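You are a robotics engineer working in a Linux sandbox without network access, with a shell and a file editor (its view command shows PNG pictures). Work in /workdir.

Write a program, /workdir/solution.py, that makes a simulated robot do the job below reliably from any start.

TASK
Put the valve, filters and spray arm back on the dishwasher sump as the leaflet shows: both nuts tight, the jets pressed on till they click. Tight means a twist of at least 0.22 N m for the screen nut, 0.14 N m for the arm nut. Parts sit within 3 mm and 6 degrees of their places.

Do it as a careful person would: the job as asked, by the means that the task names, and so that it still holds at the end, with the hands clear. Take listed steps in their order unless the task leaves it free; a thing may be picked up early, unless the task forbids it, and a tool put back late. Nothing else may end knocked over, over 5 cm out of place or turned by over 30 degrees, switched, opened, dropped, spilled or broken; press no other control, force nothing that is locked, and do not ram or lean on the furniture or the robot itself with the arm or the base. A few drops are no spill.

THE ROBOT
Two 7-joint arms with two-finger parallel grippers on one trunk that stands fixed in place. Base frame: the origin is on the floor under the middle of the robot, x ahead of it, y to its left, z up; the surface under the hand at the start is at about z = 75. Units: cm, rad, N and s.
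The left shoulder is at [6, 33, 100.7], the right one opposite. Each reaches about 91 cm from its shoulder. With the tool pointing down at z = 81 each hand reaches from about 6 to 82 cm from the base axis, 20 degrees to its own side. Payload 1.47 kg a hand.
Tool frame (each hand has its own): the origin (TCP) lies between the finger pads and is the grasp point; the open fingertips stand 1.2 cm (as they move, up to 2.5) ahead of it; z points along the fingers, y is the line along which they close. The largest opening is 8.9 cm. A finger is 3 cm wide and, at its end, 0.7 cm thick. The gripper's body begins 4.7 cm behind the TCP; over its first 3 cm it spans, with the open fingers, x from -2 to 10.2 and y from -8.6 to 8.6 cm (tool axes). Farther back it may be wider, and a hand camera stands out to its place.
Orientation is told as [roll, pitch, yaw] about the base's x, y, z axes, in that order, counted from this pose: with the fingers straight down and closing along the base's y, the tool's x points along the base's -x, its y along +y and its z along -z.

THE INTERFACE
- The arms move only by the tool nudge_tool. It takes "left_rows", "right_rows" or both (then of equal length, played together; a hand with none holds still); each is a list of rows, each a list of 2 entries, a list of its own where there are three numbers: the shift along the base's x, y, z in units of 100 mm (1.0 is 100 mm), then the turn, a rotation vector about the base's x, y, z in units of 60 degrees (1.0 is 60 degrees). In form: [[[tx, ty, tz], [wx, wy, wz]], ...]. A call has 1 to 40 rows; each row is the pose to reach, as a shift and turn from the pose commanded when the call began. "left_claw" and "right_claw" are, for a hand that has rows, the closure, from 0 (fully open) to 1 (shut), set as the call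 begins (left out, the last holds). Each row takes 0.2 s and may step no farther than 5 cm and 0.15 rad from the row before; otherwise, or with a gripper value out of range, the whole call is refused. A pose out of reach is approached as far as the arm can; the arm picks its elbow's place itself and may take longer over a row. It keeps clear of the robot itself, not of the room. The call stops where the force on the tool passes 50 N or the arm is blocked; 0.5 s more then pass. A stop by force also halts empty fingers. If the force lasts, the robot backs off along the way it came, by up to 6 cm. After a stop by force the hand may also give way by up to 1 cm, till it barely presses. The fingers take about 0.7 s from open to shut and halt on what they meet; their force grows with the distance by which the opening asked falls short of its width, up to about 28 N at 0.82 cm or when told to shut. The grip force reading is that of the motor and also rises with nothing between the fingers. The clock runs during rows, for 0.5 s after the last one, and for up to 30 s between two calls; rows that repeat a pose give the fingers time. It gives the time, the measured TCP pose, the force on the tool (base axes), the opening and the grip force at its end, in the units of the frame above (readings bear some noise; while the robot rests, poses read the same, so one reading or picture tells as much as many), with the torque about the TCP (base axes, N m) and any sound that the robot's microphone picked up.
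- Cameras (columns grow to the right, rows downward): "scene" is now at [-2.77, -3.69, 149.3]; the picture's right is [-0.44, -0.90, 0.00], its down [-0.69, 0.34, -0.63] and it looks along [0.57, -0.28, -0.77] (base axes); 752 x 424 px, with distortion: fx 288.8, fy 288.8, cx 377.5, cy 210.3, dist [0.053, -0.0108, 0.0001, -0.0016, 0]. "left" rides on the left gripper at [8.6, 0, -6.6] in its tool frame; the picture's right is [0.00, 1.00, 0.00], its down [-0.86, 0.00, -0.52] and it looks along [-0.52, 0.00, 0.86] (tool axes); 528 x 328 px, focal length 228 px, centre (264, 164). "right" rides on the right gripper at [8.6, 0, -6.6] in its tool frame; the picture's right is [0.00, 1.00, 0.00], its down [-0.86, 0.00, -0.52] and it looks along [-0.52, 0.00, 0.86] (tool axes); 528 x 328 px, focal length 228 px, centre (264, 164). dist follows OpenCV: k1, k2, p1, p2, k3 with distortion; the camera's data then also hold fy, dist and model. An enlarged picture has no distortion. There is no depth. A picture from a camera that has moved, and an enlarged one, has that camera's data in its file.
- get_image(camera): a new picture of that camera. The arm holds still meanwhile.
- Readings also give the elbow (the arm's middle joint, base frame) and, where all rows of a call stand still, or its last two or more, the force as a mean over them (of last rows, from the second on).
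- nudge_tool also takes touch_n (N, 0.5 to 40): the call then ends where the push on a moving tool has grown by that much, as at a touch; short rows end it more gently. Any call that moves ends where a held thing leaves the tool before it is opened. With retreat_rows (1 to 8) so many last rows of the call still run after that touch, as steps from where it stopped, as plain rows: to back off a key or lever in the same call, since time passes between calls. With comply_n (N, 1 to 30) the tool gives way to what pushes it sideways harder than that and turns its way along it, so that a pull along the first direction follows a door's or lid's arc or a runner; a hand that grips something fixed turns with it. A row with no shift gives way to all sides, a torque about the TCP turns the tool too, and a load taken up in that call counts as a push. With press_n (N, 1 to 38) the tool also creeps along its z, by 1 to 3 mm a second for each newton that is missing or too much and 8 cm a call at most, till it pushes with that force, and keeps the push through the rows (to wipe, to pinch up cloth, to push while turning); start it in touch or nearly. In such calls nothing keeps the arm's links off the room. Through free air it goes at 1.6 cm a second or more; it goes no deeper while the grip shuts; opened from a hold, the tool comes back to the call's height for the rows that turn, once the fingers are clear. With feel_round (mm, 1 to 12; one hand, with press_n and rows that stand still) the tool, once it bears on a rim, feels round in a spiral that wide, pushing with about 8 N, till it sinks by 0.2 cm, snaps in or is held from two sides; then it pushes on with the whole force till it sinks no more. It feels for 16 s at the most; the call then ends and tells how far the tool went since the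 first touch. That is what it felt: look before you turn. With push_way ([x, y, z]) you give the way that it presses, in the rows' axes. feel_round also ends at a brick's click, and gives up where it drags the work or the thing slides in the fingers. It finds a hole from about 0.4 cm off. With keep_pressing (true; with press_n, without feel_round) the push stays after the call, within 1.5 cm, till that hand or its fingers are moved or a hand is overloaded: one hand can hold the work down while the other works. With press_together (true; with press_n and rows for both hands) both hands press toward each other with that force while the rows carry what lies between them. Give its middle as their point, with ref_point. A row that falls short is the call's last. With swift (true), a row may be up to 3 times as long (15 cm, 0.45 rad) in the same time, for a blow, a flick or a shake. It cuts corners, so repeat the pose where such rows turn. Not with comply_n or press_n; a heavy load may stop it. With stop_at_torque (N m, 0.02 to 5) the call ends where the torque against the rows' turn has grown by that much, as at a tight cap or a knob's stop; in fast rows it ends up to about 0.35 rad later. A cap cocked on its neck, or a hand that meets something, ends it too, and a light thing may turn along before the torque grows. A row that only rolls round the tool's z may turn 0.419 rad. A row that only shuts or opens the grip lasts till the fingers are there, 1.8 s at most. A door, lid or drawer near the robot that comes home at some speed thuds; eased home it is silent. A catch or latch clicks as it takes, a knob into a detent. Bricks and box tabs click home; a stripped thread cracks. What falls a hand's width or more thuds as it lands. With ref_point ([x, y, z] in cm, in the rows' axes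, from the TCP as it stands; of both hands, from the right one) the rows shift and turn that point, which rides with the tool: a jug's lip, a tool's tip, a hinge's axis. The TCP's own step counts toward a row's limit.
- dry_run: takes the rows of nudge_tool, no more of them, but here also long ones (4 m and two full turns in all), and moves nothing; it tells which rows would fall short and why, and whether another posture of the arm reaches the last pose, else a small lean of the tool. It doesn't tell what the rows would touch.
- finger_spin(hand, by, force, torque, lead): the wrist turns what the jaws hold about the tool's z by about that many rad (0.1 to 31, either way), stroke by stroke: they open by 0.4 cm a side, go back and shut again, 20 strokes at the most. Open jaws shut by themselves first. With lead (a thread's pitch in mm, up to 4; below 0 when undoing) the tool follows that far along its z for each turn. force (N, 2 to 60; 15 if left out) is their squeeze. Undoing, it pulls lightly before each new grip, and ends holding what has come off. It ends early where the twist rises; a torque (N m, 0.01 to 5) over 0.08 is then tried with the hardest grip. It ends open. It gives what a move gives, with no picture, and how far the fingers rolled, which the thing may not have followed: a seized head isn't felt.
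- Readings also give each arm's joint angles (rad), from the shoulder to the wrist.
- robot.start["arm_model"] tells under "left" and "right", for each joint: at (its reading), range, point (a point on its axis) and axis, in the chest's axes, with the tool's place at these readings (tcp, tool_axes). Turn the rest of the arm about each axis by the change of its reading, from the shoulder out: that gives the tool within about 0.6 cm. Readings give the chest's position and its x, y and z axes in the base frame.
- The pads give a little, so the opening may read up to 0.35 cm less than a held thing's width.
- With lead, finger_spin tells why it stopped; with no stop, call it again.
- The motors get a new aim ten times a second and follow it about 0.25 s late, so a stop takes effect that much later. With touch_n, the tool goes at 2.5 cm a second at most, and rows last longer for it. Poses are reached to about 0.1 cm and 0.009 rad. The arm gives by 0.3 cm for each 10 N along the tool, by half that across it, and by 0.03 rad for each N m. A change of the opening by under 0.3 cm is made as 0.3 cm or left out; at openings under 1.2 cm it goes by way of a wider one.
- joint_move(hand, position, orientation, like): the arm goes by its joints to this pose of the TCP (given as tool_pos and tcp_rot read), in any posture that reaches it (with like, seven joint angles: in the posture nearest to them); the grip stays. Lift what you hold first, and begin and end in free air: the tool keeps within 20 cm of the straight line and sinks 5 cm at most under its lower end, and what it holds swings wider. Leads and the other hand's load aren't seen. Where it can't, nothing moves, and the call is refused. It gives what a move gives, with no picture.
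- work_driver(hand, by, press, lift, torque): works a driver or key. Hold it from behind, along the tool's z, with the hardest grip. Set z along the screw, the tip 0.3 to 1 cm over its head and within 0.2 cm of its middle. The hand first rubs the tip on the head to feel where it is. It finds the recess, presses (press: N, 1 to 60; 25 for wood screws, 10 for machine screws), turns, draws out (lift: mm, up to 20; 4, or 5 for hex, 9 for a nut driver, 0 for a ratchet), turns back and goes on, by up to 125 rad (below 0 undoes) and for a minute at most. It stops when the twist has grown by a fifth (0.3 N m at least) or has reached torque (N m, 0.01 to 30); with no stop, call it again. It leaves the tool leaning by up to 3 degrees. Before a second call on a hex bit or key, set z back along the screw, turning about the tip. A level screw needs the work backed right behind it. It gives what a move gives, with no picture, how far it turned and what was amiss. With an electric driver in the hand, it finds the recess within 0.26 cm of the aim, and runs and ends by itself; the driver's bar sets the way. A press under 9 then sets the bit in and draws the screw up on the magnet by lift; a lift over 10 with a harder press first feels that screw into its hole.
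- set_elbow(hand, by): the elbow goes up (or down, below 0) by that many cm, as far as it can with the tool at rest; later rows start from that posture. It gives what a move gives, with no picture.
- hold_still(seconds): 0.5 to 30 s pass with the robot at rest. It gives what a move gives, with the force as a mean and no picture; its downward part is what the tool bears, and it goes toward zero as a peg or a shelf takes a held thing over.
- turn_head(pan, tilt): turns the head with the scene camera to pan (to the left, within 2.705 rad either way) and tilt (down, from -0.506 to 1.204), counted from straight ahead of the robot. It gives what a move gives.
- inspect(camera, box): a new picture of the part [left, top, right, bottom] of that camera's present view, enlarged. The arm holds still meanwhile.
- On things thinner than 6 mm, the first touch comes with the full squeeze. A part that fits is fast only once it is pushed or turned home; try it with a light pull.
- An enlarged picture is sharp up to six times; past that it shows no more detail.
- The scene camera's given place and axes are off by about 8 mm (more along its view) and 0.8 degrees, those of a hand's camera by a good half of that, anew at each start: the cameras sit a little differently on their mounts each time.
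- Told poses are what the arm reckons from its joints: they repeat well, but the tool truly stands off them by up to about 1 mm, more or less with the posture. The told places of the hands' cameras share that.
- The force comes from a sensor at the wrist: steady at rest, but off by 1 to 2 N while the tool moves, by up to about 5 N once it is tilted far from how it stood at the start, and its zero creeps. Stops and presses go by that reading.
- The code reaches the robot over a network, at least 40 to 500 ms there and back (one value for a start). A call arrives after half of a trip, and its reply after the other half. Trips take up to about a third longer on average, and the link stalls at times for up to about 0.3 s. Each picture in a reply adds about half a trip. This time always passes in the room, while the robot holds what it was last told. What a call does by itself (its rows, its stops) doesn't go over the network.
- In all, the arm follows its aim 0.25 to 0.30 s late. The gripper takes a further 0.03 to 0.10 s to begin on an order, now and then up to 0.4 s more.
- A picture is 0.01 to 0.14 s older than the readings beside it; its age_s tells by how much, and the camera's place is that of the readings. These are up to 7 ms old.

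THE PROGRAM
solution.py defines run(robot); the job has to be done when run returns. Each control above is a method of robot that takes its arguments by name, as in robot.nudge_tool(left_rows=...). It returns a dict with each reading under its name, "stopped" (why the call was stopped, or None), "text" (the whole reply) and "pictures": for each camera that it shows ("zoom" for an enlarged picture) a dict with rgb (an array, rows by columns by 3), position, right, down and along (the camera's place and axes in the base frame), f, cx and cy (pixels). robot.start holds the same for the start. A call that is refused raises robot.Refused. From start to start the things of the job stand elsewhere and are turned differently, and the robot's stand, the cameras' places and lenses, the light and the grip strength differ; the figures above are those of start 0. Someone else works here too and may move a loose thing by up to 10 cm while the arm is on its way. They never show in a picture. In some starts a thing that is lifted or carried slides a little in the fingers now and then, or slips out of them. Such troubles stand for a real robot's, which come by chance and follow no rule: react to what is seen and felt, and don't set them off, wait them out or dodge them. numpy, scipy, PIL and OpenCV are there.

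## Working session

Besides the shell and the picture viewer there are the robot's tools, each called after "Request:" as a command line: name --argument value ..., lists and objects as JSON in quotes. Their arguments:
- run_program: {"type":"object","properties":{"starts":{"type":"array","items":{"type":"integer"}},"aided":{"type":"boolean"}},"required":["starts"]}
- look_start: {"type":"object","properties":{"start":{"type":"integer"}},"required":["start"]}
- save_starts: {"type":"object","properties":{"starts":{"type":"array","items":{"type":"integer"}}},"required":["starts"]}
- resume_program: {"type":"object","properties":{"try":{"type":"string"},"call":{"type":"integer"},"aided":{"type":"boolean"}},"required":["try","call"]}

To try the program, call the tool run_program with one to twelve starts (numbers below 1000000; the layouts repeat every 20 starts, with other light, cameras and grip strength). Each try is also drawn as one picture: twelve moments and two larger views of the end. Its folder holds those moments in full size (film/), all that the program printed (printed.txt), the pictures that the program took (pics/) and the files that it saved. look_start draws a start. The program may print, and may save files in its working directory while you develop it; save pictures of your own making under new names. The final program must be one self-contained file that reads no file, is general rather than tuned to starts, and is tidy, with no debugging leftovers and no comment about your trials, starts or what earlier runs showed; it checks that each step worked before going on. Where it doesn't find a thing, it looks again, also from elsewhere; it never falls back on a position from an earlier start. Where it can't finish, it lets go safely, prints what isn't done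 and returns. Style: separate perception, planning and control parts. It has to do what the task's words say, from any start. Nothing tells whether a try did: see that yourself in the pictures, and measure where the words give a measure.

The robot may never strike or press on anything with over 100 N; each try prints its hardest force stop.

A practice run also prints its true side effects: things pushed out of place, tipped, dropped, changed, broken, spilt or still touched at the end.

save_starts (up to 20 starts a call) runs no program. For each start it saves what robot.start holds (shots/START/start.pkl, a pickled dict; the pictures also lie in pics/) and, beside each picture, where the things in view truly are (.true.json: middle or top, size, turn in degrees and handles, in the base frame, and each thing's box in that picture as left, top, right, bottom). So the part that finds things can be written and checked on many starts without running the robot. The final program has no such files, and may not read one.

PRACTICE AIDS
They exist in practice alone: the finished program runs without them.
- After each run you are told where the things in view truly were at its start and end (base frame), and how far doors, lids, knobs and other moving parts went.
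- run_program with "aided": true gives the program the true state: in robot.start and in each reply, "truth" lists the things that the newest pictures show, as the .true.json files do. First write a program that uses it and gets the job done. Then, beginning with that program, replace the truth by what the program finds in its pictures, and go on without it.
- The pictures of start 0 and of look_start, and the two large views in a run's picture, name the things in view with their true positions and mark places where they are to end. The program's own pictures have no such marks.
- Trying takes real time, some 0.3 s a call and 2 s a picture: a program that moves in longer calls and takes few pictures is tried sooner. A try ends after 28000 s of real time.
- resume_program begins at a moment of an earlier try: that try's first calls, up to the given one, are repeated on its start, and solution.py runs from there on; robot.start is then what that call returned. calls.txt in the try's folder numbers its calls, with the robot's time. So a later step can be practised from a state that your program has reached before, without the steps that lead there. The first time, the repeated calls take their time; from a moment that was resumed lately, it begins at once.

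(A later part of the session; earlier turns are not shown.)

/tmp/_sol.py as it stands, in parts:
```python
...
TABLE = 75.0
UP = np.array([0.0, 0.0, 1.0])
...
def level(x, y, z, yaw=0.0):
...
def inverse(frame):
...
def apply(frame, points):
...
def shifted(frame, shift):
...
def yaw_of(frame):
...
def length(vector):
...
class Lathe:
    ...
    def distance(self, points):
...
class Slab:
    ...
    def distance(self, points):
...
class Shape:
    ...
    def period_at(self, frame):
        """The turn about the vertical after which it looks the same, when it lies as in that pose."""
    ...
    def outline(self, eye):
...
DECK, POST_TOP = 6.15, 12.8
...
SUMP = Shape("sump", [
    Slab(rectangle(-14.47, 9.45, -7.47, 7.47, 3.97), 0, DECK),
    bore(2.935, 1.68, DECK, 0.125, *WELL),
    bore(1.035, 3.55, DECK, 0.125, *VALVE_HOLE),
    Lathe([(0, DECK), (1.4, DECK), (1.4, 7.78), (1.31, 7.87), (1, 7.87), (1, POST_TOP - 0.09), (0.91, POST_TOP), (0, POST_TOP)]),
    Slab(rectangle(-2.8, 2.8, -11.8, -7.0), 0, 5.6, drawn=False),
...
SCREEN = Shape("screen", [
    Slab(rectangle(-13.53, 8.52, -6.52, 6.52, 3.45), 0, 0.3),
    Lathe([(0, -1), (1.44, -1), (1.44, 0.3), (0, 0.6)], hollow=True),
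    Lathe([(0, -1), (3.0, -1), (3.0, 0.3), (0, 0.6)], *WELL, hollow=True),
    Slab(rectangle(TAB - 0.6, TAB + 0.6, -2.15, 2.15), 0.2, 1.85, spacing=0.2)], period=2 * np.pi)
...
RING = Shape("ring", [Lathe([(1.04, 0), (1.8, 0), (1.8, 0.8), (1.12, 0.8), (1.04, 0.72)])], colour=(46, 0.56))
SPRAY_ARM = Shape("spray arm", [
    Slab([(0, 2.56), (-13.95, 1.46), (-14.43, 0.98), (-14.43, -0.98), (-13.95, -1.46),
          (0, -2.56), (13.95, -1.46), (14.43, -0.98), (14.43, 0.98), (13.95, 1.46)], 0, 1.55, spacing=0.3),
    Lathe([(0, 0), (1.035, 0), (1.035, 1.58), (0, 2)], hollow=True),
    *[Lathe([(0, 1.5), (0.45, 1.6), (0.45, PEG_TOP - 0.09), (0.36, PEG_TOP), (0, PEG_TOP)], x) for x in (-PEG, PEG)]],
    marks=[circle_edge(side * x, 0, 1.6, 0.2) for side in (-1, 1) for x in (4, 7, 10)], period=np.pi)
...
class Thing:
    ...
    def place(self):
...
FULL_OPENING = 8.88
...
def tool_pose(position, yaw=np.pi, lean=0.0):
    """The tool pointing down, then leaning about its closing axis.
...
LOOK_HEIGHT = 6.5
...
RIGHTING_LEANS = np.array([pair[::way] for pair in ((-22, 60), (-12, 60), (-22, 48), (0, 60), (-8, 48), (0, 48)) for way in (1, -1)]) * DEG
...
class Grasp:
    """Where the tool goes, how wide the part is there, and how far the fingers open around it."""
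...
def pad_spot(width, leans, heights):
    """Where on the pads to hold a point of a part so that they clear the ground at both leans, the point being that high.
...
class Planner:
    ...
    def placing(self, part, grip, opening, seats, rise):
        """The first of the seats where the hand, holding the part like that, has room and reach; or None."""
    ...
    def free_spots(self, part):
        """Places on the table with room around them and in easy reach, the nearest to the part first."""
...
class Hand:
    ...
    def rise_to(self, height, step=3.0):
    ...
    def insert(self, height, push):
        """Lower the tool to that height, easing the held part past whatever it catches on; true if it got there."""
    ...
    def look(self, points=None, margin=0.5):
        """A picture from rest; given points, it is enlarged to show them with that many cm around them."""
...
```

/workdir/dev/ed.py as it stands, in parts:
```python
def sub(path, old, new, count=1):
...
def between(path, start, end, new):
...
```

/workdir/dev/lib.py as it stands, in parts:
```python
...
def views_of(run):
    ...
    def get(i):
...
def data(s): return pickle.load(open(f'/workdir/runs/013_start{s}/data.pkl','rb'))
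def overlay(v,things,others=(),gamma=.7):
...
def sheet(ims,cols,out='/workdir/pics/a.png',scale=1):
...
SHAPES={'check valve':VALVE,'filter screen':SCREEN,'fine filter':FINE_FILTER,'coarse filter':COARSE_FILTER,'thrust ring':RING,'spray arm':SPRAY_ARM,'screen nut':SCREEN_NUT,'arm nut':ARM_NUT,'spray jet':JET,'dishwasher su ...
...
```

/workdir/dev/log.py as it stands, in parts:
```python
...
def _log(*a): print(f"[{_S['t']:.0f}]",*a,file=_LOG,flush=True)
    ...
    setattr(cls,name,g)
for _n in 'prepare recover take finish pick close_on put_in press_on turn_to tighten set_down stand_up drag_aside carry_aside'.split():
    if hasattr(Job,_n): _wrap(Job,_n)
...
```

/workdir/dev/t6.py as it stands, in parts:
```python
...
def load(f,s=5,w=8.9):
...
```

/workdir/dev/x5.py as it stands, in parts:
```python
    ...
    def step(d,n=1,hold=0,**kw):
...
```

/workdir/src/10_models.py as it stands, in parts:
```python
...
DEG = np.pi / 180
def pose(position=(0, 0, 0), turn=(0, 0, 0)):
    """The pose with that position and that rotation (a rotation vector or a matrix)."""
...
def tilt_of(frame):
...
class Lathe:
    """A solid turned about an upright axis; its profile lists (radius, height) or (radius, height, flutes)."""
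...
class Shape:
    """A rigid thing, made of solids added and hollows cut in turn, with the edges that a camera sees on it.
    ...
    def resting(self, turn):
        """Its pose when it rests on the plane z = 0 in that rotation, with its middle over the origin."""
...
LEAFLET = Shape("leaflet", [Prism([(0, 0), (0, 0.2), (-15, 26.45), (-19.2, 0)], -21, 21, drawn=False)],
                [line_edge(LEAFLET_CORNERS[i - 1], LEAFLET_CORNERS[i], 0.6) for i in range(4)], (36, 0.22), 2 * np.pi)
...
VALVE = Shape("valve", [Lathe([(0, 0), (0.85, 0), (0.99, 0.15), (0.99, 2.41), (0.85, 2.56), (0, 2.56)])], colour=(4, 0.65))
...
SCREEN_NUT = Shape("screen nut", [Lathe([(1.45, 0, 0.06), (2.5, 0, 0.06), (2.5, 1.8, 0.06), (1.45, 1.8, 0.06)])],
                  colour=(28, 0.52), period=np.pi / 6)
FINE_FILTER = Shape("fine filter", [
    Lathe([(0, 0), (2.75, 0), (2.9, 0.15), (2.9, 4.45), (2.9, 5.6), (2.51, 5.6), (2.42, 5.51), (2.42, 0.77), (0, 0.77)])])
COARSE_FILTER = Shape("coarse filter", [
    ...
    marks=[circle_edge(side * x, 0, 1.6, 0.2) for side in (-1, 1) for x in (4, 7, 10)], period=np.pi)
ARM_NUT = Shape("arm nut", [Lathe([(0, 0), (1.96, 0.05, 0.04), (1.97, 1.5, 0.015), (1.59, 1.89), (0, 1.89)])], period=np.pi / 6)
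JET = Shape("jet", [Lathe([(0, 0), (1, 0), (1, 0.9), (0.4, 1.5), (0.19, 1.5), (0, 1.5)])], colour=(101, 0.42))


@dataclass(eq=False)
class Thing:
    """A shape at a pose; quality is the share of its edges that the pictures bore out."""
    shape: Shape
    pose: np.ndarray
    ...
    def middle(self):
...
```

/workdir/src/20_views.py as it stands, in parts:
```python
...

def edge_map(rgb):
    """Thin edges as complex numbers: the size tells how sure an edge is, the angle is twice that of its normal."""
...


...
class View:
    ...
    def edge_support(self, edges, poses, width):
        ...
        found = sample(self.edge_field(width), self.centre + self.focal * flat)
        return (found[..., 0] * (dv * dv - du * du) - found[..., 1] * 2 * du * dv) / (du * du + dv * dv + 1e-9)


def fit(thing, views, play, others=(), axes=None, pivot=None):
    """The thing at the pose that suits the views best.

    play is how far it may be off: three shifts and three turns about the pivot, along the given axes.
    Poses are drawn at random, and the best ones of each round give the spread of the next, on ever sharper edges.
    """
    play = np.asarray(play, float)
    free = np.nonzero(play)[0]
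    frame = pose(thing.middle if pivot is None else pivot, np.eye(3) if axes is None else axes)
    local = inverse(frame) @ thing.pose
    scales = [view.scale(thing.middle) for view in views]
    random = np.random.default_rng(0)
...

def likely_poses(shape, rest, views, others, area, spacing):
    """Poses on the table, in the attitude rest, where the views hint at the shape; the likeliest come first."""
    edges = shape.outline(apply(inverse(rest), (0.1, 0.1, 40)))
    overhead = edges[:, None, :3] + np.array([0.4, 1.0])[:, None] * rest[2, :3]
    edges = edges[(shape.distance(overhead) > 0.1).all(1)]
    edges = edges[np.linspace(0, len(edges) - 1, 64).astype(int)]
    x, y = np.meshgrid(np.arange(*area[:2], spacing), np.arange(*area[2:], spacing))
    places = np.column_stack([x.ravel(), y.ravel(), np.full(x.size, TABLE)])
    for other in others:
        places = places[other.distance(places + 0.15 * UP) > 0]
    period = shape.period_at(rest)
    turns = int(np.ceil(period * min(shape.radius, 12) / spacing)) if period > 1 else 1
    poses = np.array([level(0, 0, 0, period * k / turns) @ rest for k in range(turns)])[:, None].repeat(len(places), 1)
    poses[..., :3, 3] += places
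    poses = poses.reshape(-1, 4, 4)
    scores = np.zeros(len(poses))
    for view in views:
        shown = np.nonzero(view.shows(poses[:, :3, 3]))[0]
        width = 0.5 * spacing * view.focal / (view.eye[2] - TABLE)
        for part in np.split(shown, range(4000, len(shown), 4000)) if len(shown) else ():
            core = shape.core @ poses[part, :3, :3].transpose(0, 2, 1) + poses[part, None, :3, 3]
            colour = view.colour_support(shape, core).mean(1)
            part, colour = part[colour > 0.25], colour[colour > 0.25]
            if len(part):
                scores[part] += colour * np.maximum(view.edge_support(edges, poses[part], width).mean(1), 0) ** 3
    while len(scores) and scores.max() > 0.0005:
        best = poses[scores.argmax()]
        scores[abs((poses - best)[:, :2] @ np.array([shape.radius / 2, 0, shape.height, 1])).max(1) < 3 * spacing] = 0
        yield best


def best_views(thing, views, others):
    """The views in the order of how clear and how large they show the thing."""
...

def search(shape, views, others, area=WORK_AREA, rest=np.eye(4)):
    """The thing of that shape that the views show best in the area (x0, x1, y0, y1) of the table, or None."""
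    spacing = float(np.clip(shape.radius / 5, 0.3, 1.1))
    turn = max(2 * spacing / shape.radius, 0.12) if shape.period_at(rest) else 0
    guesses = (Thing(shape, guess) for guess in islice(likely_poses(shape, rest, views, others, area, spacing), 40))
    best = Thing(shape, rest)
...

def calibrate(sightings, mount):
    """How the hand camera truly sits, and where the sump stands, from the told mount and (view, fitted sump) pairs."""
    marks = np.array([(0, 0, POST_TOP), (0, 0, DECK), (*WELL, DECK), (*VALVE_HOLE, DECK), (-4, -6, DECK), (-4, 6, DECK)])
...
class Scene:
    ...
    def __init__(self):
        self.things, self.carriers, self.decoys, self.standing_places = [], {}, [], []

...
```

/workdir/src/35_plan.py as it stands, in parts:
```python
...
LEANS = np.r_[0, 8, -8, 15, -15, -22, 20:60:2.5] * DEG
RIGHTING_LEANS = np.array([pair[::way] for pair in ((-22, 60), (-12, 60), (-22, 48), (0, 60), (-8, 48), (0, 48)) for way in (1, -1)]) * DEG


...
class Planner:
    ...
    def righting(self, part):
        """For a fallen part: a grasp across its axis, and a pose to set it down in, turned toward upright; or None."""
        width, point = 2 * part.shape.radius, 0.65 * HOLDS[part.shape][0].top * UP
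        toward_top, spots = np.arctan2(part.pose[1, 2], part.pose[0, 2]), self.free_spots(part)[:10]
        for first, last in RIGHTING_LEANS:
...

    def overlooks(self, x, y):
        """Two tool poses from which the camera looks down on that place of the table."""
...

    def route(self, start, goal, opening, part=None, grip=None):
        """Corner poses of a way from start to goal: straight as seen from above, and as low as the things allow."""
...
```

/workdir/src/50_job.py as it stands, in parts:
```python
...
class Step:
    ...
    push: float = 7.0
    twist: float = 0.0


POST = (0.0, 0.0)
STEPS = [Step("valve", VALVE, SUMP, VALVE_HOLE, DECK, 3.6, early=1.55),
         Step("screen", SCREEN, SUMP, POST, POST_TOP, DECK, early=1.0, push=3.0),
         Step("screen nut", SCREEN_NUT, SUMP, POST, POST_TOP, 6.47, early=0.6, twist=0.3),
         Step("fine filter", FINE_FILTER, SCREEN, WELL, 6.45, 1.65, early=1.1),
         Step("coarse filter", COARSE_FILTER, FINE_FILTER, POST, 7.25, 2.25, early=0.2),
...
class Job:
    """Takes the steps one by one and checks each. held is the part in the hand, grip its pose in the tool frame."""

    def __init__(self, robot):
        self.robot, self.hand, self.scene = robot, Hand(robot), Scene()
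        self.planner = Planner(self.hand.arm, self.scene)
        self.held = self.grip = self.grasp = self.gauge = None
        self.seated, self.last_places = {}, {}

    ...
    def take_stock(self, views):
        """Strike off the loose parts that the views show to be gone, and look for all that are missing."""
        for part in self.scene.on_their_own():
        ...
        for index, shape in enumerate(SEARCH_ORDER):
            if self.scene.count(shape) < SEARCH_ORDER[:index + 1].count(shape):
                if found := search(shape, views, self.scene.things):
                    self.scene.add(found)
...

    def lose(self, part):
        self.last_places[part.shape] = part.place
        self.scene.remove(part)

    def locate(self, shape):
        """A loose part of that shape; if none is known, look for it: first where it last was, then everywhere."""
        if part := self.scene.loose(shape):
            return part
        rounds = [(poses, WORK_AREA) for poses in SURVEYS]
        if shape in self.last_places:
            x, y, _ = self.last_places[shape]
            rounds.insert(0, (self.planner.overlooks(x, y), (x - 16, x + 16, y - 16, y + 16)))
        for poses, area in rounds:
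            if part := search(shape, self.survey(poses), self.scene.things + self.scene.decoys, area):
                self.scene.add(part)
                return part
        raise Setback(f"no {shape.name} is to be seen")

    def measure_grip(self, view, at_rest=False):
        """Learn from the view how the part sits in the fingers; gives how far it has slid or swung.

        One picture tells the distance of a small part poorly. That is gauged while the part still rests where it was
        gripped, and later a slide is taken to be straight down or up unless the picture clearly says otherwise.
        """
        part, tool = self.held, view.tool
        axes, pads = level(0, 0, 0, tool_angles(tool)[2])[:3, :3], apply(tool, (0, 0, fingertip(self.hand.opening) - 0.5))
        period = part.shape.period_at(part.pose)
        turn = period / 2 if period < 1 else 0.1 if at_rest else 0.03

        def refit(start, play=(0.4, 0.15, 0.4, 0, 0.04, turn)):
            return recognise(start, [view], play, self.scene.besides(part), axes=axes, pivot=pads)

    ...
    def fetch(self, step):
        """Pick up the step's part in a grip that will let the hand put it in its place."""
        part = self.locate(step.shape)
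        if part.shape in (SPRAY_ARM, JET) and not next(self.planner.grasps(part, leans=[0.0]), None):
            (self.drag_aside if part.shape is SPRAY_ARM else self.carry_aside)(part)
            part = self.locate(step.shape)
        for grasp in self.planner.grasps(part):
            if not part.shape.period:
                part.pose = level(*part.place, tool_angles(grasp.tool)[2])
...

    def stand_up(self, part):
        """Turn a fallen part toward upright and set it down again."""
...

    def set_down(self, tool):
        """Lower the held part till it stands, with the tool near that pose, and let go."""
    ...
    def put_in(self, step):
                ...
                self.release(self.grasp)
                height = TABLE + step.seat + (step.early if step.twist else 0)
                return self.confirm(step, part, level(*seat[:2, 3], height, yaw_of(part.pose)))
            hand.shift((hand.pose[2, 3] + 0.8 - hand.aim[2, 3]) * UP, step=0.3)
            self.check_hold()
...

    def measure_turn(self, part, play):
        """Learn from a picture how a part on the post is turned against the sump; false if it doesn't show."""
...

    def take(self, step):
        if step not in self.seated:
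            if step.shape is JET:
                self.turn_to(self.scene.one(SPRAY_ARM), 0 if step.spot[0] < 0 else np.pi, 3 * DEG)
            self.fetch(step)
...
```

View /workdir/pics/a.png

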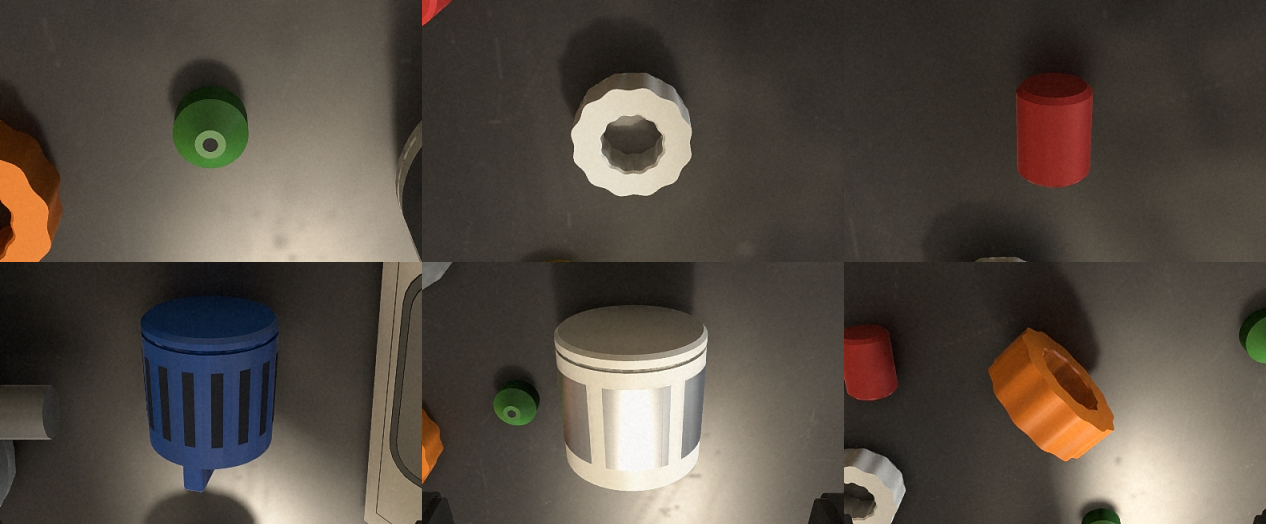

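```bash
cd /workdir && python3 - <<'EOF'
exec(open('/workdir/dev/ed.py').read())
sub('10_models.py', '''ARM_NUT = Shape("arm nut", [Lathe([(0, 0), (1.96, 0.05, 0.04), (1.97, 1.5, 0.015), (1.59, 1.89), (0, 1.89)])], period=np.pi / 6)
JET = Shape("jet", [Lathe([(0, 0), (1, 0), (1, 0.9), (0.4, 1.5), (0.19, 1.5), (0, 1.5)])], colour=(101, 0.42))
''', '''ARM_NUT = Shape("arm nut", [
    Lathe([(0, 1.2), (1.03, 1.2), (1.05, 0.05, 0.08), (1.96, 0.05, 0.04), (1.97, 1.5, 0.015), (1.59, 1.89), (0, 1.89)])],
    period=np.pi / 6)
JET = Shape("jet", [Lathe([(0, 0.8), (0.46, 0.8), (0.46, 0), (1, 0), (1, 0.9), (0.4, 1.5), (0.19, 1.5), (0, 1.5)])],
            colour=(101, 0.42))
# The tilts, in degrees, at which a dropped part may come to rest other than upright.
FALLEN_TILTS = {VALVE: [90], SCREEN_NUT: [90], FINE_FILTER: [90, 180], COARSE_FILTER: [90], ARM_NUT: [90, 180], JET: [90, 135, 180]}
''')
between('20_views.py', 'def calibrate(', 'def calibrate(XXX' if False else '    """How the hand camera truly sits', '''def search_dropped(shape, views, others, area):
    """As search, for a part that may lie any way up; the attitude that explains the most edges wins."""
    spins = np.arange(0, shape.period, np.pi / 3) if shape.period > 1 else [0]
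    rests = [shape.resting(Rotation.from_euler("zy", (spin, tilt * DEG)).as_matrix())
             for tilt in FALLEN_TILTS.get(shape, ()) for spin in spins]
    found = filter(None, (search(shape, views, others, area, rest) for rest in [np.eye(4), *rests]))
    return max(found, default=None,
               key=lambda part: (part.quality - SEEN) * max(len(view.visible_edges(part, others)) for view in views))


def calibrate(sightings, mount):
''')
EOF
cat > dev/t10.py <<'EOF'
exec(open('/workdir/dev/lib.py').read())
ALL={s.name:s for s in list(SHAPES.values())+[LEAFLET]}
_s=search
def search(shape,views,others,area,rest):
    f=_s(shape,views,others,area,rest)
    print('      ',round(tilt_of(rest)/DEG),None if f is None else (round(f.quality,2),max(len(v.visible_edges(f,others)) for v in views),f.middle.round(1),round(np.arctan2(f.pose[1,2],f.pose[0,2])/DEG)))
    return f
ims=[]
for name,t,vs,mount,things in pickle.load(open('/workdir/runs/'+sys.argv[1]+'/data.pkl','rb')):
    shape=ALL[name]; others=[Thing(ALL[n],p) for n,p in things]; V=[View(p,tool,8.88,mount) for p,tool in vs]; x,y,_=t['centre']
    print(name,t['centre'],t['tilt'])
    for views,r in ((V[:-1],16),(V[-1:],2)):
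        t0=time.time(); f=search_dropped(shape,views,others,(x-r,x+r,y-r,y+r)); print('  ->',None if f is None else (round(tilt_of(f.pose)/DEG),f.middle.round(1)),f'{time.time()-t0:.1f}s')
    if f: ims.append(overlay(V[-1],[f],others))
sheet(ims,3,scale=.8)
EOF
python3 dev/t10.py 034_start3
```

```text
jet [44.8, -38.0, 75.7] 0
       0 (np.float64(0.49), 107, array([ 44.8, -38. ,  75.8]), 0)
       90 (np.float64(0.42), 128, array([ 45. , -37.8,  76. ]), 51)
       135 (np.float64(0.51), 108, array([ 45. , -37.8,  75.8]), 29)
       180 (np.float64(0.52), 97, array([ 44.8, -37.9,  75.8]), 0)
  -> (135, array([ 45. , -37.8,  75.8])) 9.9s
       0 (np.float64(0.81), 107, array([ 44.8, -38. ,  75.8]), 0)
       90 (np.float64(0.35), 104, array([ 45. , -37.8,  76. ]), 82)
       135 (np.float64(0.39), 95, array([ 44.8, -38. ,  75.8]), 171)
       180 (np.float64(0.44), 95, array([ 45. , -38. ,  75.8]), 0)
  -> (0, array([ 44.8, -38. ,  75.8])) 3.1s
arm nut [37.5, -20.4, 76.0] 180
       0 (np.float64(0.6), 187, array([ 37.3, -20.5,  75.9]), 0)
       90 (np.float64(0.52), 273, array([28.2, -4.6, 77. ]), 62)
       180 (np.float64(0.65), 256, array([ 37.4, -20.5,  75.9]), -12)
  -> (180, array([ 37.4, -20.5,  75.9])) 5.9s
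       0 (np.float64(0.29), 187, array([ 37.3, -20.4,  75.9]), 0)
       90 None
       180 (np.float64(0.65), 255, array([ 37.4, -20.4,  75.9]), -13)
  -> (180, array([ 37.4, -20.4,  75.9])) 1.5s
valve [43.8, -22.0, 76.0] 90
       0 (np.float64(0.41), 114, array([ 43.6, -21.8,  76.3]), 0)
       90 (np.float64(0.5), 115, array([ 43.7, -22. ,  76. ]), 180)
  -> (90, array([ 43.7, -22. ,  76. ])) 4.2s
       0 (np.float64(0.27), 113, array([ 43.8, -22. ,  76.3]), 0)
       90 (np.float64(0.78), 114, array([ 43.8, -22. ,  76. ]), -1)
  -> (90, array([ 43.8, -22. ,  76. ])) 0.4s
coarse filter [57.5, -46.1, 77.4] 90
       0 None
       90 (np.float64(0.42), 254, array([ 57.5, -46.1,  77.4]), 180)
       90 (np.float64(0.42), 256, array([ 57.5, -46.1,  77.4]), -180)
       90 (np.float64(0.31), 303, array([ 58.6, -46.1,  77.4]), 0)
  -> (90, array([ 57.5, -46.1,  77.4])) 16.8s
       0 None
       90 (np.float64(0.49), 237, array([ 57.5, -46.1,  77.4]), -180)
       90 (np.float64(0.52), 233, array([ 57.5, -46.1,  77.4]), -180)
       90 (np.float64(0.52), 234, array([ 57.5, -46.1,  77.4]), -180)
  -> (90, array([ 57.5, -46.1,  77.4])) 4.2s
fine filter [46.6, -43.6, 77.9] 90
       0 None
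       90 (np.float64(0.56), 362, array([ 46.6, -43.5,  77.9]), 0)
       180 (np.float64(0.29), 282, array([ 46.6, -43.4,  77.8]), 0)
  -> (90, array([ 46.6, -43.5,  77.9])) 7.7s
       0 None
       90 (np.float64(0.63), 259, array([ 46.6, -43.5,  77.9]), -179)
       180 None
  -> (90, array([ 46.6, -43.5,  77.9])) 2.6s
screen nut [43.2, -29.5, 77.5] 90
       0 None
       90 (np.float64(0.64), 238, array([ 43.3, -29.4,  77.5]), 133)
  -> (90, array([ 43.3, -29.4,  77.5])) 4.0s
       0 None
       90 (np.float64(0.47), 226, array([ 43.1, -29.5,  77.5]), 135)
  -> (90, array([ 43.1, -29.5,  77.5])) 2.0s
```

View /workdir/pics/a.png

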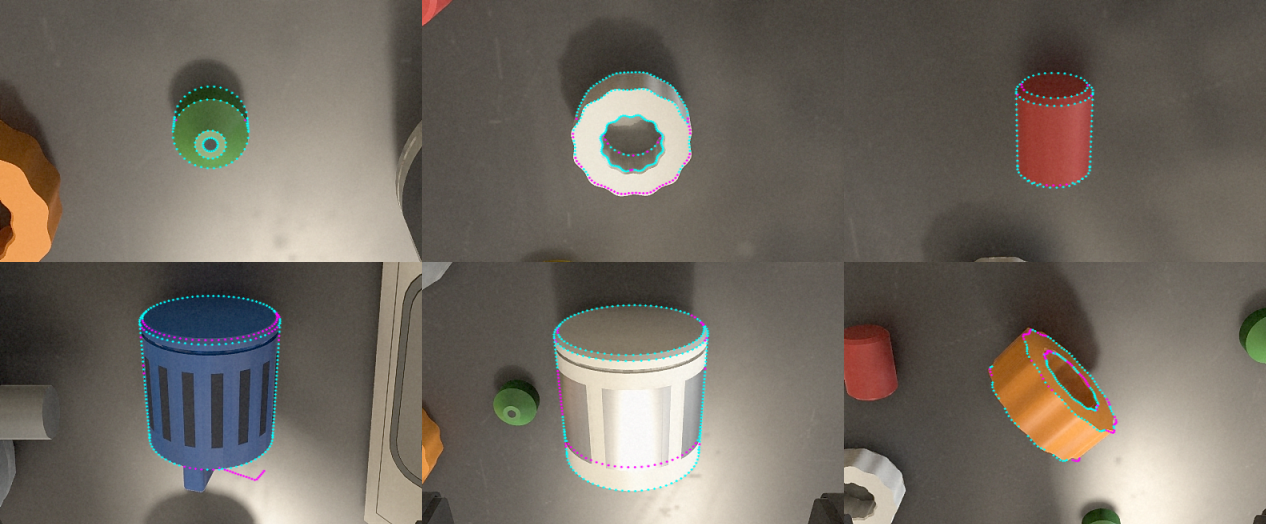

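```bash
cd /workdir && python3 - <<'EOF'
exec(open('/workdir/dev/ed.py').read())
between('20_views.py', 'def likely_poses(', 'def best_views(', '''def likely_poses(shape, rest, views, others, area, spacing):
    """Poses where the views hint at the shape, the likeliest first. rest is its attitude and its height over the table."""
    edges = shape.outline(apply(inverse(rest), (0.1, 0.1, 40)))
    floor = TABLE + max(0.0, apply(rest, edges[:, :3])[:, 2].min())
    overhead = edges[:, None, :3] + np.array([0.4, 1.0])[:, None] * rest[2, :3]
    edges = edges[(shape.distance(overhead) > 0.1).all(1)]
    edges = edges[np.linspace(0, len(edges) - 1, 64).astype(int)]
    x, y = np.meshgrid(np.arange(*area[:2], spacing), np.arange(*area[2:], spacing))
    places = np.column_stack([x.ravel(), y.ravel(), np.full(x.size, floor)])
    borne = np.full(len(places), floor < TABLE + 3)
    for other in others:
        free = other.distance(places + 0.15 * UP) > 0
        places, borne = places[free], borne[free] | (other.distance(places[free] - 0.15 * UP) < 0)
    places = places[borne] + (TABLE - floor) * UP
    period = shape.period_at(rest)
    turns = int(np.ceil(period * min(shape.radius, 12) / spacing)) if period > 1 else 1
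    poses, scores = np.zeros((0, 4, 4)), np.zeros(0)
    for yaw in period * np.arange(turns) / turns:
        for first in range(0, len(places), 4000):
            batch = np.tile(level(0, 0, 0, yaw) @ rest, (len(places[first:first + 4000]), 1, 1))
            batch[:, :3, 3] += places[first:first + 4000]
            hints = sum((view.hints(shape, edges, batch, 0.5 * spacing) for view in views), np.zeros(len(batch)))
            poses, scores = np.vstack([poses, batch[hints > 0.0005]]), np.r_[scores, hints[hints > 0.0005]]
    while len(scores):
        best = poses[scores.argmax()]
        apart = abs((poses - best)[:, :2] @ np.array([shape.radius / 2, 0, shape.height, 1])).max(1) >= 3 * spacing
        poses, scores = poses[apart], scores[apart]
        yield best


''')
sub('20_views.py', '''        return (found[..., 0] * (dv * dv - du * du) - found[..., 1] * 2 * du * dv) / (du * du + dv * dv + 1e-9)
''', '''        return (found[..., 0] * (dv * dv - du * du) - found[..., 1] * 2 * du * dv) / (du * du + dv * dv + 1e-9)

    def hints(self, shape, edges, poses, blur):
        """For each pose, how strongly colour and edges, blurred by that many cm, hint at the shape."""
        hints, shown = np.zeros(len(poses)), self.shows(poses[:, :3, 3])
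        if shown.any():
            core = shape.core @ poses[shown, :3, :3].transpose(0, 2, 1) + poses[shown, None, :3, 3]
            hints[shown] = self.colour_support(shape, core).mean(1)
        hints[hints <= 0.25] = 0
        if hints.any():
            support = self.edge_support(edges, poses[hints > 0], blur * self.focal / (self.eye[2] - TABLE))
            hints[hints > 0] *= np.maximum(support.mean(1), 0) ** 3
        return hints
''')
between('20_views.py', 'def search_dropped(', 'def calibrate(', '''def search_dropped(shape, views, others, area, floors):
    """As search, for a part that may lie any way up on one of the floors (heights over the table).

    Gives a list, in the order of how many edges each finding explains.
    """
    spins = np.arange(0, shape.period, np.pi / 3) if shape.period > 1 else [0]
    rests = [np.eye(4)] + [shape.resting(Rotation.from_euler("zy", (spin, tilt * DEG)).as_matrix())
                           for tilt in FALLEN_TILTS.get(shape, ()) for spin in spins]
    found = (search(shape, views, others, area, shifted(rest, floor * UP)) for rest in rests for floor in floors)
    return sorted(filter(None, found),
                  key=lambda part: (SEEN - part.quality) * max(len(view.visible_edges(part, others)) for view in views))


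''')
sub('20_views.py', 'self.things, self.carriers, self.decoys, self.standing_places = [], {}, [], []', 'self.things, self.carriers, self.standing_places = [], {}, []')
between('50_job.py', '    def lose(self, part):', '    def measure_grip(', '''    def lose(self, part):
        self.lost[part.shape] = part.middle
        self.scene.remove(part)

    def locate(self, shape):
        """A loose part of that shape. One that is lost is looked for: first where it last was, then everywhere."""
        if shape not in self.lost and (part := self.scene.loose(shape)):
            return part
        rounds = [(poses, WORK_AREA) for poses in SURVEYS]
        if shape in self.lost:
            rounds.insert(0, (self.planner.overlooks(self.lost[shape]), square(self.lost[shape], 16)))
        floors = [0.0, DECK + 0.3 * (self.scene.one(SCREEN) in self.scene.carriers)]
        for poses, area in rounds:
            for guess in search_dropped(shape, self.survey(poses), self.scene.things, area, floors)[:4]:
                if part := self.examine(guess, floors):
                    self.scene.add(part)
                    self.lost.pop(shape, None)
                    return part
        raise Setback(f"no {shape.name} is to be seen")

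    def examine(self, guess, floors):
        """The part as a close picture shows it near the guess, or None."""
        for goal in islice(self.planner.lookouts(guess), 2):
            self.travel(goal, FULL_OPENING)
            view = self.hand.look(apply(guess.pose, guess.shape.edges[:, :3]), 2.5)
            found = search_dropped(guess.shape, [view], self.scene.things, square(guess.middle, 4), floors)
            if found and found[0].quality > CLEAR:
                return found[0]
        return None

''')
sub('50_job.py', 'self.seated, self.last_places = {}, {}', 'self.seated, self.lost = {}, {}')
sub('50_job.py', '''            if self.scene.count(shape) < SEARCH_ORDER[:index + 1].count(shape):
''', '''            if shape not in self.lost and self.scene.count(shape) < SEARCH_ORDER[:index + 1].count(shape):
''')
sub('50_job.py', '''"""Strike off the loose parts that the views show to be gone, and look for all that are missing."""''',
    '''"""Strike off the loose parts that the views show to be gone, and look for all that are missing but not lost."""''')
sub('50_job.py', '''    """Takes the steps one by one and checks each. held is the part in the hand, grip its pose in the tool frame."""
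''', '''    """Takes the steps one by one and checks each.

    held is the part in the hand and grip its pose in the tool frame; lost tells where a part that went missing last was.
    """
''')
between('50_job.py', '''        part = self.locate(step.shape)
        if part.shape in (SPRAY_ARM, JET)''', '''        for grasp in self.planner.grasps(part):
            if not part.shape.period:''', '''        part = self.locate_upright(step.shape)
        if part.shape in (SPRAY_ARM, JET) and not next(self.planner.grasps(part, leans=[0.0]), None):
            (self.drag_aside if part.shape is SPRAY_ARM else self.carry_aside)(part)
            part = self.locate_upright(step.shape)
''')
between('50_job.py', '    def stand_up(self, part):', '    def set_down(', '''    def locate_upright(self, shape):
        """A loose part of that shape; one that has fallen over is turned and set down again till it stands."""
        for _ in range(TRIES):
            part = self.locate(shape)
            if tilt_of(part.pose) < 0.3:
                return part
            if not (plan := self.planner.righting(part)):
                self.lose(part)
                break
            grasp, seat = plan
            self.pick(part, grasp)
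            self.set_down(seat @ inverse(self.grip))
        raise Setback(f"the {shape.name} can't be stood up")

''')
sub('50_job.py', '''    def measure_turn(self, part, play):''', '''    def check_seat(self, step):
        """See whether the step's part, lost near its seat, has dropped onto it."""
        guide = self.scene.one(step.guide)
        spot = apply(guide.pose, (*step.spot, 0))[:2]
        if step.shape is JET or step.shape not in self.lost or length(self.lost[step.shape][:2] - spot) > 5:
            return
        part = Thing(step.shape, level(*spot, step.rest_height, yaw_of(guide.pose)))
        self.travel(next(self.planner.lookouts(part), self.sump.pose @ OVER_SUMP))
        found = self.observe(part, [0.1, 0.1, 0.2, 0, 0, part.shape.period / 2], pivot=part.place)
        if found.quality > CLEAR:
            self.scene.add(part)
            del self.lost[step.shape]
            self.confirm(step, part, level(*part.place, yaw_of(found.pose)))

    def measure_turn(self, part, play):''')
sub('50_job.py', '''                height = TABLE + step.seat + (step.early if step.twist else 0)
                return self.confirm(step, part, level(*seat[:2, 3], height, yaw_of(part.pose)))
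''', '''                return self.confirm(step, part, level(*seat[:2, 3], step.rest_height, yaw_of(part.pose)))
''')
sub('50_job.py', '''    twist: float = 0.0

''', '''    twist: float = 0.0

    @property
    def rest_height(self):
        """Where the underside is after letting go: a nut stays on top of its thread."""
        return TABLE + self.seat + (self.early if self.twist else 0)

''')
sub('50_job.py', '''    def take(self, step):
        if step not in self.seated:
''', '''    def take(self, step):
        self.check_seat(step)
        if step not in self.seated:
''')
between('35_plan.py', '    def overlooks(self, x, y):', '    def route(', '''    def overlooks(self, place):
        """Two tool poses from which the camera looks down on the surroundings of that place."""
        poses = []
        for side in -5, 5:
            options = [tool_pose((place[0] - back, place[1] + side, TABLE + 24), np.pi, lean * DEG)
                       for back, lean in ((0, 15), (8, 35), (18, 50))]
            poses += islice((tool for tool in options if self.room(tool, FULL_OPENING) > 1 and self.reaches(tool)), 1)
        return poses

    def lookouts(self, part):
        """Tool poses that give the camera a close and clear view of the part."""
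        for yaw in HANDY_YAWS:
            for lean in np.array([10, 30, 50]) * DEG:
                tool = tool_pose(part.middle, yaw, lean) @ pose((0, 0, -10 - part.shape.radius / 2))
                if self.room(tool, FULL_OPENING) > 3 and self.blindness(part, tool) < 0.5 and self.reaches(tool):
                    yield tool
                    break

''')
sub('35_plan.py', '''        width, point = 2 * part.shape.radius, 0.65 * HOLDS[part.shape][0].top * UP
''', '''        width, point = 2 * part.shape.radius, (0.65 if tilt_of(part.pose) < 2 else 0.35) * HOLDS[part.shape][0].top * UP
''')
sub('35_plan.py', '''RIGHTING_LEANS = np.array([pair[::way] for pair in ((-22, 60), (-12, 60), (-22, 48), (0, 60), (-8, 48), (0, 48)) for way in (1, -1)]) * DEG
''', '''RIGHTING_LEANS = np.array([pair[::way] for pair in ((-30, 60), (-22, 60), (-30, 48), (-12, 60), (-22, 48), (0, 60), (-8, 48), (0, 48))
                           for way in (1, -1)]) * DEG
''')
sub('20_views.py', '''def edge_map(rgb):''', '''def square(middle, reach):
    return middle[0] - reach, middle[0] + reach, middle[1] - reach, middle[1] + reach


def edge_map(rgb):''')
EOF
grep -n "last_places\|decoys" src/*.py; sed -i 's/set_down stand_up/set_down check_seat examine/' dev/log.py
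cat dev/t3.py | head -40; ls dev/t*.py
```

```text
exec(open('/workdir/dev/geo.py').read())
def build(g):
    return Shape("sump", [
    Slab(rectangle(g['x0'],g['x1'],-g['hy'],g['hy'],g['cr']), 0, DECK),
    bore(g['wr'], g['wb'], DECK, .125, g['wx'],0),
    bore(1.035, 3.6, DECK, .125, g['hx'],g['hyy']),
    Lathe([(0, DECK), (g['br'], DECK), (g['br'], g['bz']-.09), (g['br']-.09, g['bz']), (1, g['bz']), (1, g['pt']-.09), (1-.09, g['pt']), (0, g['pt'])])])
G=dict(cr=4.0,x0=-14.5,x1=9.5,hy=7.5,wr=2.935,wb=1.6,wx=-8.75,hx=5.5,hyy=3.2,br=1.4,bz=7.9,pt=12.8)
groups=[]
for s in(0,2,9):
    D=data(s)
    for i in(0,1,2,4): groups.append([[mkview(D['pics'][f'c{i}_{k}'],CAL[s][0]) for k in('well','post','hole')],CAL[s][1]])
sh=refine(build,G,groups,[.2,.2,.2,.01,.01,.01],rng=dict(cr=.3,wb=.3,hb=.2,wc=.05,hc=.05,bc=.05,pc=.05),wpx=1.0)
dev/t1.py
dev/t10.py
dev/t2.py
dev/t3.py
dev/t4.py
dev/t5.py
dev/t6.py
dev/t7.py
dev/t8.py
dev/t9.py
```

```bash
cd /workdir && python3 - <<'EOF'
exec(open('/workdir/dev/ed.py').read())
between('20_views.py', 'def likely_poses(', '    overhead = edges', '''def likely_poses(shape, rest, floor, views, others, area, spacing):
    """Poses at that height, in the attitude rest, where the views hint at the shape; the likeliest come first."""
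    edges = shape.outline(apply(inverse(rest), (0.1, 0.1, 40)))
''')
sub('20_views.py', 'borne = np.full(len(places), floor < TABLE + 3)', 'borne = np.full(len(places), floor == TABLE)')
sub('20_views.py', 'places = places[borne] + (TABLE - floor) * UP', 'places = places[borne]')
sub('20_views.py', '''def search(shape, views, others, area=WORK_AREA, rest=np.eye(4)):
    """The thing of that shape that the views show best in the area (x0, x1, y0, y1) of the table, or None."""''',
'''def search(shape, views, others, area=WORK_AREA, rest=np.eye(4), floor=TABLE):
    """The thing of that shape that the views show best in the area (x0, x1, y0, y1), or None."""''')
sub('20_views.py', 'likely_poses(shape, rest, views, others, area, spacing), 40)', 'likely_poses(shape, rest, floor, views, others, area, spacing), 40)')
sub('20_views.py', 'on one of the floors (heights over the table).', 'at one of the heights in floors.')
sub('20_views.py', 'search(shape, views, others, area, shifted(rest, floor * UP))', 'search(shape, views, others, area, rest, floor)')
sub('50_job.py', 'floors = [0.0, DECK + 0.3', 'floors = [TABLE, TABLE + DECK + 0.3')
EOF
grep -l data2 dev/*.py; cat dev/s3.py | head -40; nproc
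```

```text
dev/e1.py
dev/lib.py
dev/p2.py
dev/p3.py
dev/s3.py
dev/s4.py
exec(open('/workdir/dev/geo.py').read())
SEEN=0.0
out={}
for s in map(int,sys.argv[1:]):
    D=data2(s); T=true_all(D['truth']); found=[]; line=f'{s:2d}'; t0=time.time()
    vs=[mkview(D['pics'][f'sv{k}']) for k in range(5)]
    for sh in [LEAFLET,SUMP,SCREEN,SPRAY_ARM,COARSE_FILTER,SCREEN_NUT,FINE_FILTER,RING,RING,VALVE,JET,JET,ARM_NUT]:
        if sh is SCREEN:
            cur=found[-1]; cv=[mkview(D['pics'][f'c{i}']) for i in range(5)]; t1=time.time()
            for play in ([1,1,.6,0,0,.04],[.2,.2,.2,.01,.01,.01]):
                si=[(v,fit(cur,[v],play)) for v in cv]
                corr,cur,worst=calibrate(si)
                for v in cv+vs: v.camera=v.told@corr
            found[-1]=cur; out[s]=(corr,cur.pose)
        t1=time.time(); f=search(sh,vs,found)
        if f is None: line+=f' | {sh.name[:3]} NONE'; continue
        e,a=err(f,T); found.append(f); line+=f' | {sh.name[:3]} {f.quality:.2f}'+(f' {e:.1f}' if e>.4 else '')+(f' {a:.0f}d' if abs(a)>3 else '')+('!!!' if e>1.6 else '')
    line+=f' {time.time()-t0:.0f}s\n    false:'
    for sh in [SPRAY_ARM,COARSE_FILTER,SCREEN_NUT,FINE_FILTER,RING,VALVE,JET,ARM_NUT]:
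        f=search(sh,vs,found)
        if f is not None: line+=f' {sh.name[:3]} {f.quality:.2f}'+(f' {f.place[:2].round()}' if f.quality>.2 else '')
    print(line,flush=True)
pickle.dump(out,open(f'/tmp/cal_{sys.argv[1]}.pkl','wb'))
2
```

```bash
cd /workdir && cat > dev/t11.py <<'EOF'
exec(open('/workdir/dev/lib.py').read())
import re
for run in sys.argv[1:]:
    ts,get,sump=views_of(run); vs=[get(i) for i in range(5)]; found=[]; line=run; t0=time.time()
    logged=re.findall(r'search (.+?) ([\d.]+) \[(.+?)\]',open(f'/workdir/runs/{run}/log.txt').read())[:13]
    for sh,(n,q,p) in zip([LEAFLET,SUMP]+SEARCH_ORDER,logged):
        f=search(sh,vs,found)
        if f is None: line+=f' | {sh.name} NONE'; continue
        found.append(sump if sh is SUMP else f); d=length(f.place-np.array(p.split(),float))
        line+=f' | {f.quality-float(q):+.2f}'+(f' {sh.name} d{d:.1f}' if d>.15 else '')
    print(line,f'{time.time()-t0:.0f}s',flush=True)
    if run==sys.argv[1]:
        for sh in (VALVE,ARM_NUT,COARSE_FILTER):
            t0=time.time(); r=search_dropped(sh,vs,[f for f in found if f.shape is not sh],WORK_AREA,[TABLE,TABLE+DECK]); print(sh.name,[(round(f.quality,2),f.middle.round(0),round(tilt_of(f.pose)/DEG)) for f in r],f'{time.time()-t0:.0f}s',flush=True)
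EOF
export OMP_NUM_THREADS=1 OPENBLAS_NUM_THREADS=1; (python3 dev/t11.py 032_start21 032_start22 032_start25 032_start26 > /tmp/a.txt 2>&1 &) ; python3 dev/t11.py 032_start27 032_start35 032_start36 032_start29; sleep 20; cat /tmp/a.txt
```

```text
032_start27 | +0.19 leaflet d0.6 | +0.06 sump d0.2 | +0.00 | -0.00 | -0.00 | -0.00 | +0.00 | +0.00 | +0.00 | +0.00 | -0.01 jet d21.7 | -0.01 jet d21.7 | -0.00 61s
valve [(np.float64(0.78), array([ 42., -16.,  76.]), 0), (np.float64(0.43), array([ 42., -16.,  76.]), 90)] 29s
arm nut [(np.float64(0.89), array([29.,  7., 77.]), 90), (np.float64(0.6), array([ 73., -35.,  83.]), 90), (np.float64(0.68), array([ 34., -16.,  76.]), 0), (np.float64(0.44), array([ 34., -16.,  76.]), 180)] 38s
coarse filter [(np.float64(0.43), array([ 26., -40.,  78.]), 0), (np.float64(0.33), array([ 26., -41.,  77.]), 90), (np.float64(0.29), array([ 26., -41.,  77.]), 90)] 60s
032_start35 | -0.03 leaflet d0.7 | +0.01 sump d0.3 | -0.00 | +0.00 | -0.00 | +0.00 | -0.00 | -0.00 | -0.00 | +0.00 | -0.00 | +0.00 jet d0.2 | -0.01 63s
032_start36 | +0.04 leaflet d0.4 | +0.00 sump d0.4 | +0.00 | +0.00 | -0.00 | +0.00 | -0.00 | +0.00 | +0.00 | -0.00 | +0.00 | -0.01 | -0.00 60s
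032_start29 | +0.00 leaflet d0.9 | +0.00 sump d0.8 | +0.00 | +0.00 | +0.00 | -0.00 | +0.00 | -0.00 | +0.00 | -0.00 | +0.00 | -0.00 | +0.01 64s
032_start21 | +0.12 leaflet d0.8 | +0.05 sump d0.6 | +0.00 | -0.00 | -0.00 | -0.00 | +0.00 | -0.01 | +0.00 | -0.00 | +0.00 | -0.02 | -0.00 62s
valve [(np.float64(0.78), array([ 40., -16.,  76.]), 0), (np.float64(0.49), array([ 40., -16.,  76.]), 90)] 29s
arm nut [(np.float64(0.88), array([31., 10., 77.]), 90), (np.float64(0.61), array([ 34., -11.,  76.]), 0), (np.float64(0.52), array([ 56., -25.,  83.]), 90), (np.float64(0.41), array([ 34., -11.,  76.]), 180), (np.float64(0.26), array([ 57., -28.,  82.]), 0)] 39s
coarse filter [(np.float64(0.57), array([ 38., -27.,  78.]), 0), (np.float64(0.29), array([ 38., -27.,  77.]), 90), (np.float64(0.27), array([ 38., -26.,  77.]), 90)] 60s
032_start22 | +0.02 leaflet d0.4 | -0.01 sump d0.3 | -0.00 | -0.00 | +0.00 | -0.00 | +0.00 | +0.00 | +0.00 | +0.00 | +0.01 | -0.00 | -0.00 61s
032_start25 | -0.05 leaflet d0.2 | +0.00 | -0.00 | +0.00 | -0.00 | +0.00 | +0.00 | +0.00 | -0.00 | +0.00 | -0.00 | -0.04 | -0.01 60s
032_start26 | -0.02 leaflet d0.6 | +0.02 sump d0.5 | +0.00 | +0.00 | -0.00 | +0.00 | -0.00 | -0.00 | -0.00 | +0.00 | +0.00 | +0.00 | +0.00 65s
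```

```bash
cd /workdir && python3 - <<'EOF'
exec(open('/workdir/dev/ed.py').read())
between('20_views.py', 'def search_dropped(', 'def calibrate(', '''def search_dropped(shape, views, others, area, floors):
    """What search finds for each of the floors and each way that the part may lie on it, upright first."""
    spins = np.arange(0, shape.period, np.pi / 3) if shape.period > 1 else [0]
    rests = [np.eye(4)] + [shape.resting(Rotation.from_euler("zy", (spin, tilt * DEG)).as_matrix())
                           for tilt in FALLEN_TILTS.get(shape, ()) for spin in spins]
    return filter(None, (search(shape, views, others, area, rest, floor) for floor in floors for rest in rests))


''')
between('50_job.py', '            for guess in search_dropped(', '    def measure_grip(', '''            for guess in search_dropped(shape, self.survey(poses), self.scene.things, area, floors):
                if part := self.examine(guess, floors):
                    self.scene.add(part)
                    self.lost.pop(shape, None)
                    return part
        raise Setback(f"no {shape.name} is to be seen")

    def examine(self, guess, floors):
        """The part near the guess, lying the way that explains the most edges of a close picture; or None."""
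        others = self.scene.things
        for goal in islice(self.planner.lookouts(guess), 2):
            self.travel(goal, FULL_OPENING)
            view = self.hand.look(apply(guess.pose, guess.shape.edges[:, :3]), 2.5)
            found = max(search_dropped(guess.shape, [view], others, square(guess.middle, 4), floors), default=None,
                        key=lambda part: (part.quality - SEEN) * len(view.visible_edges(part, others)))
            if found and found.quality > CLEAR:
                return found
        return None

''')
EOF
cat > dev/x16.py <<'EOF'

# experiment: tip parts over first, then do the job; also probe check_seat on empty and full seats
NAMES={VALVE:'check valve',SCREEN:'filter screen',FINE_FILTER:'fine filter',COARSE_FILTER:'coarse filter',RING:'thrust ring',SPRAY_ARM:'spray arm',SCREEN_NUT:'screen nut',ARM_NUT:'arm nut',JET:'spray jet'}
def tip(job,robot,part):
    P=job.planner; hand=job.hand; shape=part.shape
    width=2*shape.radius; point=(0.65*HOLDS[shape][0].top if shape is not COARSE_FILTER else 3.5)*UP; plan=None; up=1.1 if shape is JET else .5
    for first,last in RIGHTING_LEANS[::2]:
        for yaw in HANDY_YAWS:
            tool=tool_pose((0,0,0),yaw,first)
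            lying,landed=(shape.resting((tool_pose((0,0,0),0,lean)@inverse(tool)@part.pose)[:3,:3]) for lean in (first,last))
            on=pad_spot(width,(first,last),(apply(lying,point)[2],apply(landed,point)[2]+up))
            if on is None: break
            g=Grasp(shifted(tool,apply(part.pose,point)-apply(tool,on)),width,width+1.2)
            if P.room(g.tool,g.opening)>1 and P.reaches(g.tool,LOOK_HEIGHT):
                turns=np.random.default_rng(int(part.place[0]*100)).permutation(HANDY_YAWS[:5])
                seat=P.placing(part,inverse(g.tool)@part.pose,g.opening,(level(*(s+up*UP),t)@landed for t in turns for s in P.free_spots(part)[:10]),LOOK_HEIGHT)
                if seat is not None: plan=g,seat; break
        if plan: break
    if not plan: _log('no tipping plan'); return
    _log('TIP',shape.name,first/DEG,last/DEG)
    job.pick(part,g); job.set_down(seat@inverse(job.grip)); hand.rise_to(FREE_AIR)
_take=Job.take; _done=set()
def take(self,step):
    first=step not in _done; _done.add(step)
    spot=apply(self.scene.one(step.guide).pose,(*step.spot,0))
    if first:
        if step.shape is not JET:
            self.lost[step.shape]=spot; _log('PROBE empty'); self.check_seat(step); self.lost.pop(step.shape,None)
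        if step.shape in FALLEN_TILTS: tip(self,self.robot,self.locate(step.shape))
    _take(self,step)
    if step.shape is not JET:
        part=self.seated[step]; self.scene.remove(part); self.travel(next(self.planner.lookouts(part)))
        _log('PROBE full'); self.observe(part,[0.1,0.1,0.2,0,0,part.shape.period/2],pivot=part.place); self.scene.add(part); self.scene.carriers[part]=self.scene.one(step.guide)
Job.take=take
EOF
dev/mk.sh dev/x16.py
```

```text
ok
```

Request:
run_program --starts '[3]' --aided true

```text
start 3: the program ran to its end; ended at 1371 s after 490 calls; force stops 0; side effects: none; picture: runs/035_start3/film.png
truly, at the start (base frame, cm): check valve middle [42.4, -13.9, 76.3], turned 37.0 degrees; filter screen middle [87.6, -28.5, 75.9], turned -5.0 degrees; fine filter middle [43.2, -46.1, 77.8], turned -159.0 degrees; coarse filter middle [28.2, -35.8, 78.0], turned 25.0 degrees; thrust ring middle [28.2, -28.1, 75.4], turned -36.0 degrees; spray arm middle [62.0, -17.0, 76.1], turned 180.0 degrees; thrust ring middle [29.4, -17.3, 75.4], turned -74.0 degrees; screen nut middle [42.6, -31.2, 75.9], turned -33.0 degrees; arm nut middle [36.5, -21.3, 76.0], turned -49.0 degrees; spray jet middle [39.4, -38.4, 75.7], turned 112.0 degrees; spray jet middle [34.4, -31.8, 75.7], turned 62.0 degrees; dishwasher leaflet middle [71.4, -61.1, 88.3], turned -175.0 degrees; dishwasher sump middle [62.0, -32.2, 81.4], turned -180.0 degrees
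truly, at the end (base frame, cm): check valve middle [46.0, -24.1, 76.0], turned 90.0 degrees; filter screen middle [87.6, -28.5, 75.9], turned -5.0 degrees; fine filter middle [43.2, -46.1, 77.8], turned -159.0 degrees; coarse filter middle [28.2, -35.8, 78.0], turned 25.0 degrees; thrust ring middle [28.2, -28.1, 75.4], turned -36.0 degrees; spray arm middle [62.0, -17.0, 76.1], turned 180.0 degrees; thrust ring middle [29.4, -17.3, 75.4], turned -74.0 degrees; screen nut middle [42.6, -31.2, 75.9], turned -33.0 degrees; arm nut middle [36.5, -21.3, 76.0], turned -49.0 degrees; spray jet middle [39.4, -38.4, 75.7], turned 112.0 degrees; spray jet middle [34.4, -31.8, 75.7], turned 62.0 degrees; dishwasher sump middle [62.0, -32.2, 81.4], turned -180.0 degrees; dishwasher leaflet middle [71.4, -61.1, 88.3], turned -175.0 degrees
valve: no valve is to be seen
valve: no valve is to be seen
valve: no valve is to be seen
valve: no valve is to be seen
valve: no valve is to be seen
valve: no valve is to be seen
valve: no valve is to be seen
valve: no valve is to be seen
Not done: valve, screen, screen nut, fine filter, coarse filter, lower ring, spray arm, upper ring, arm nut, first jet, second jet, last check
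```

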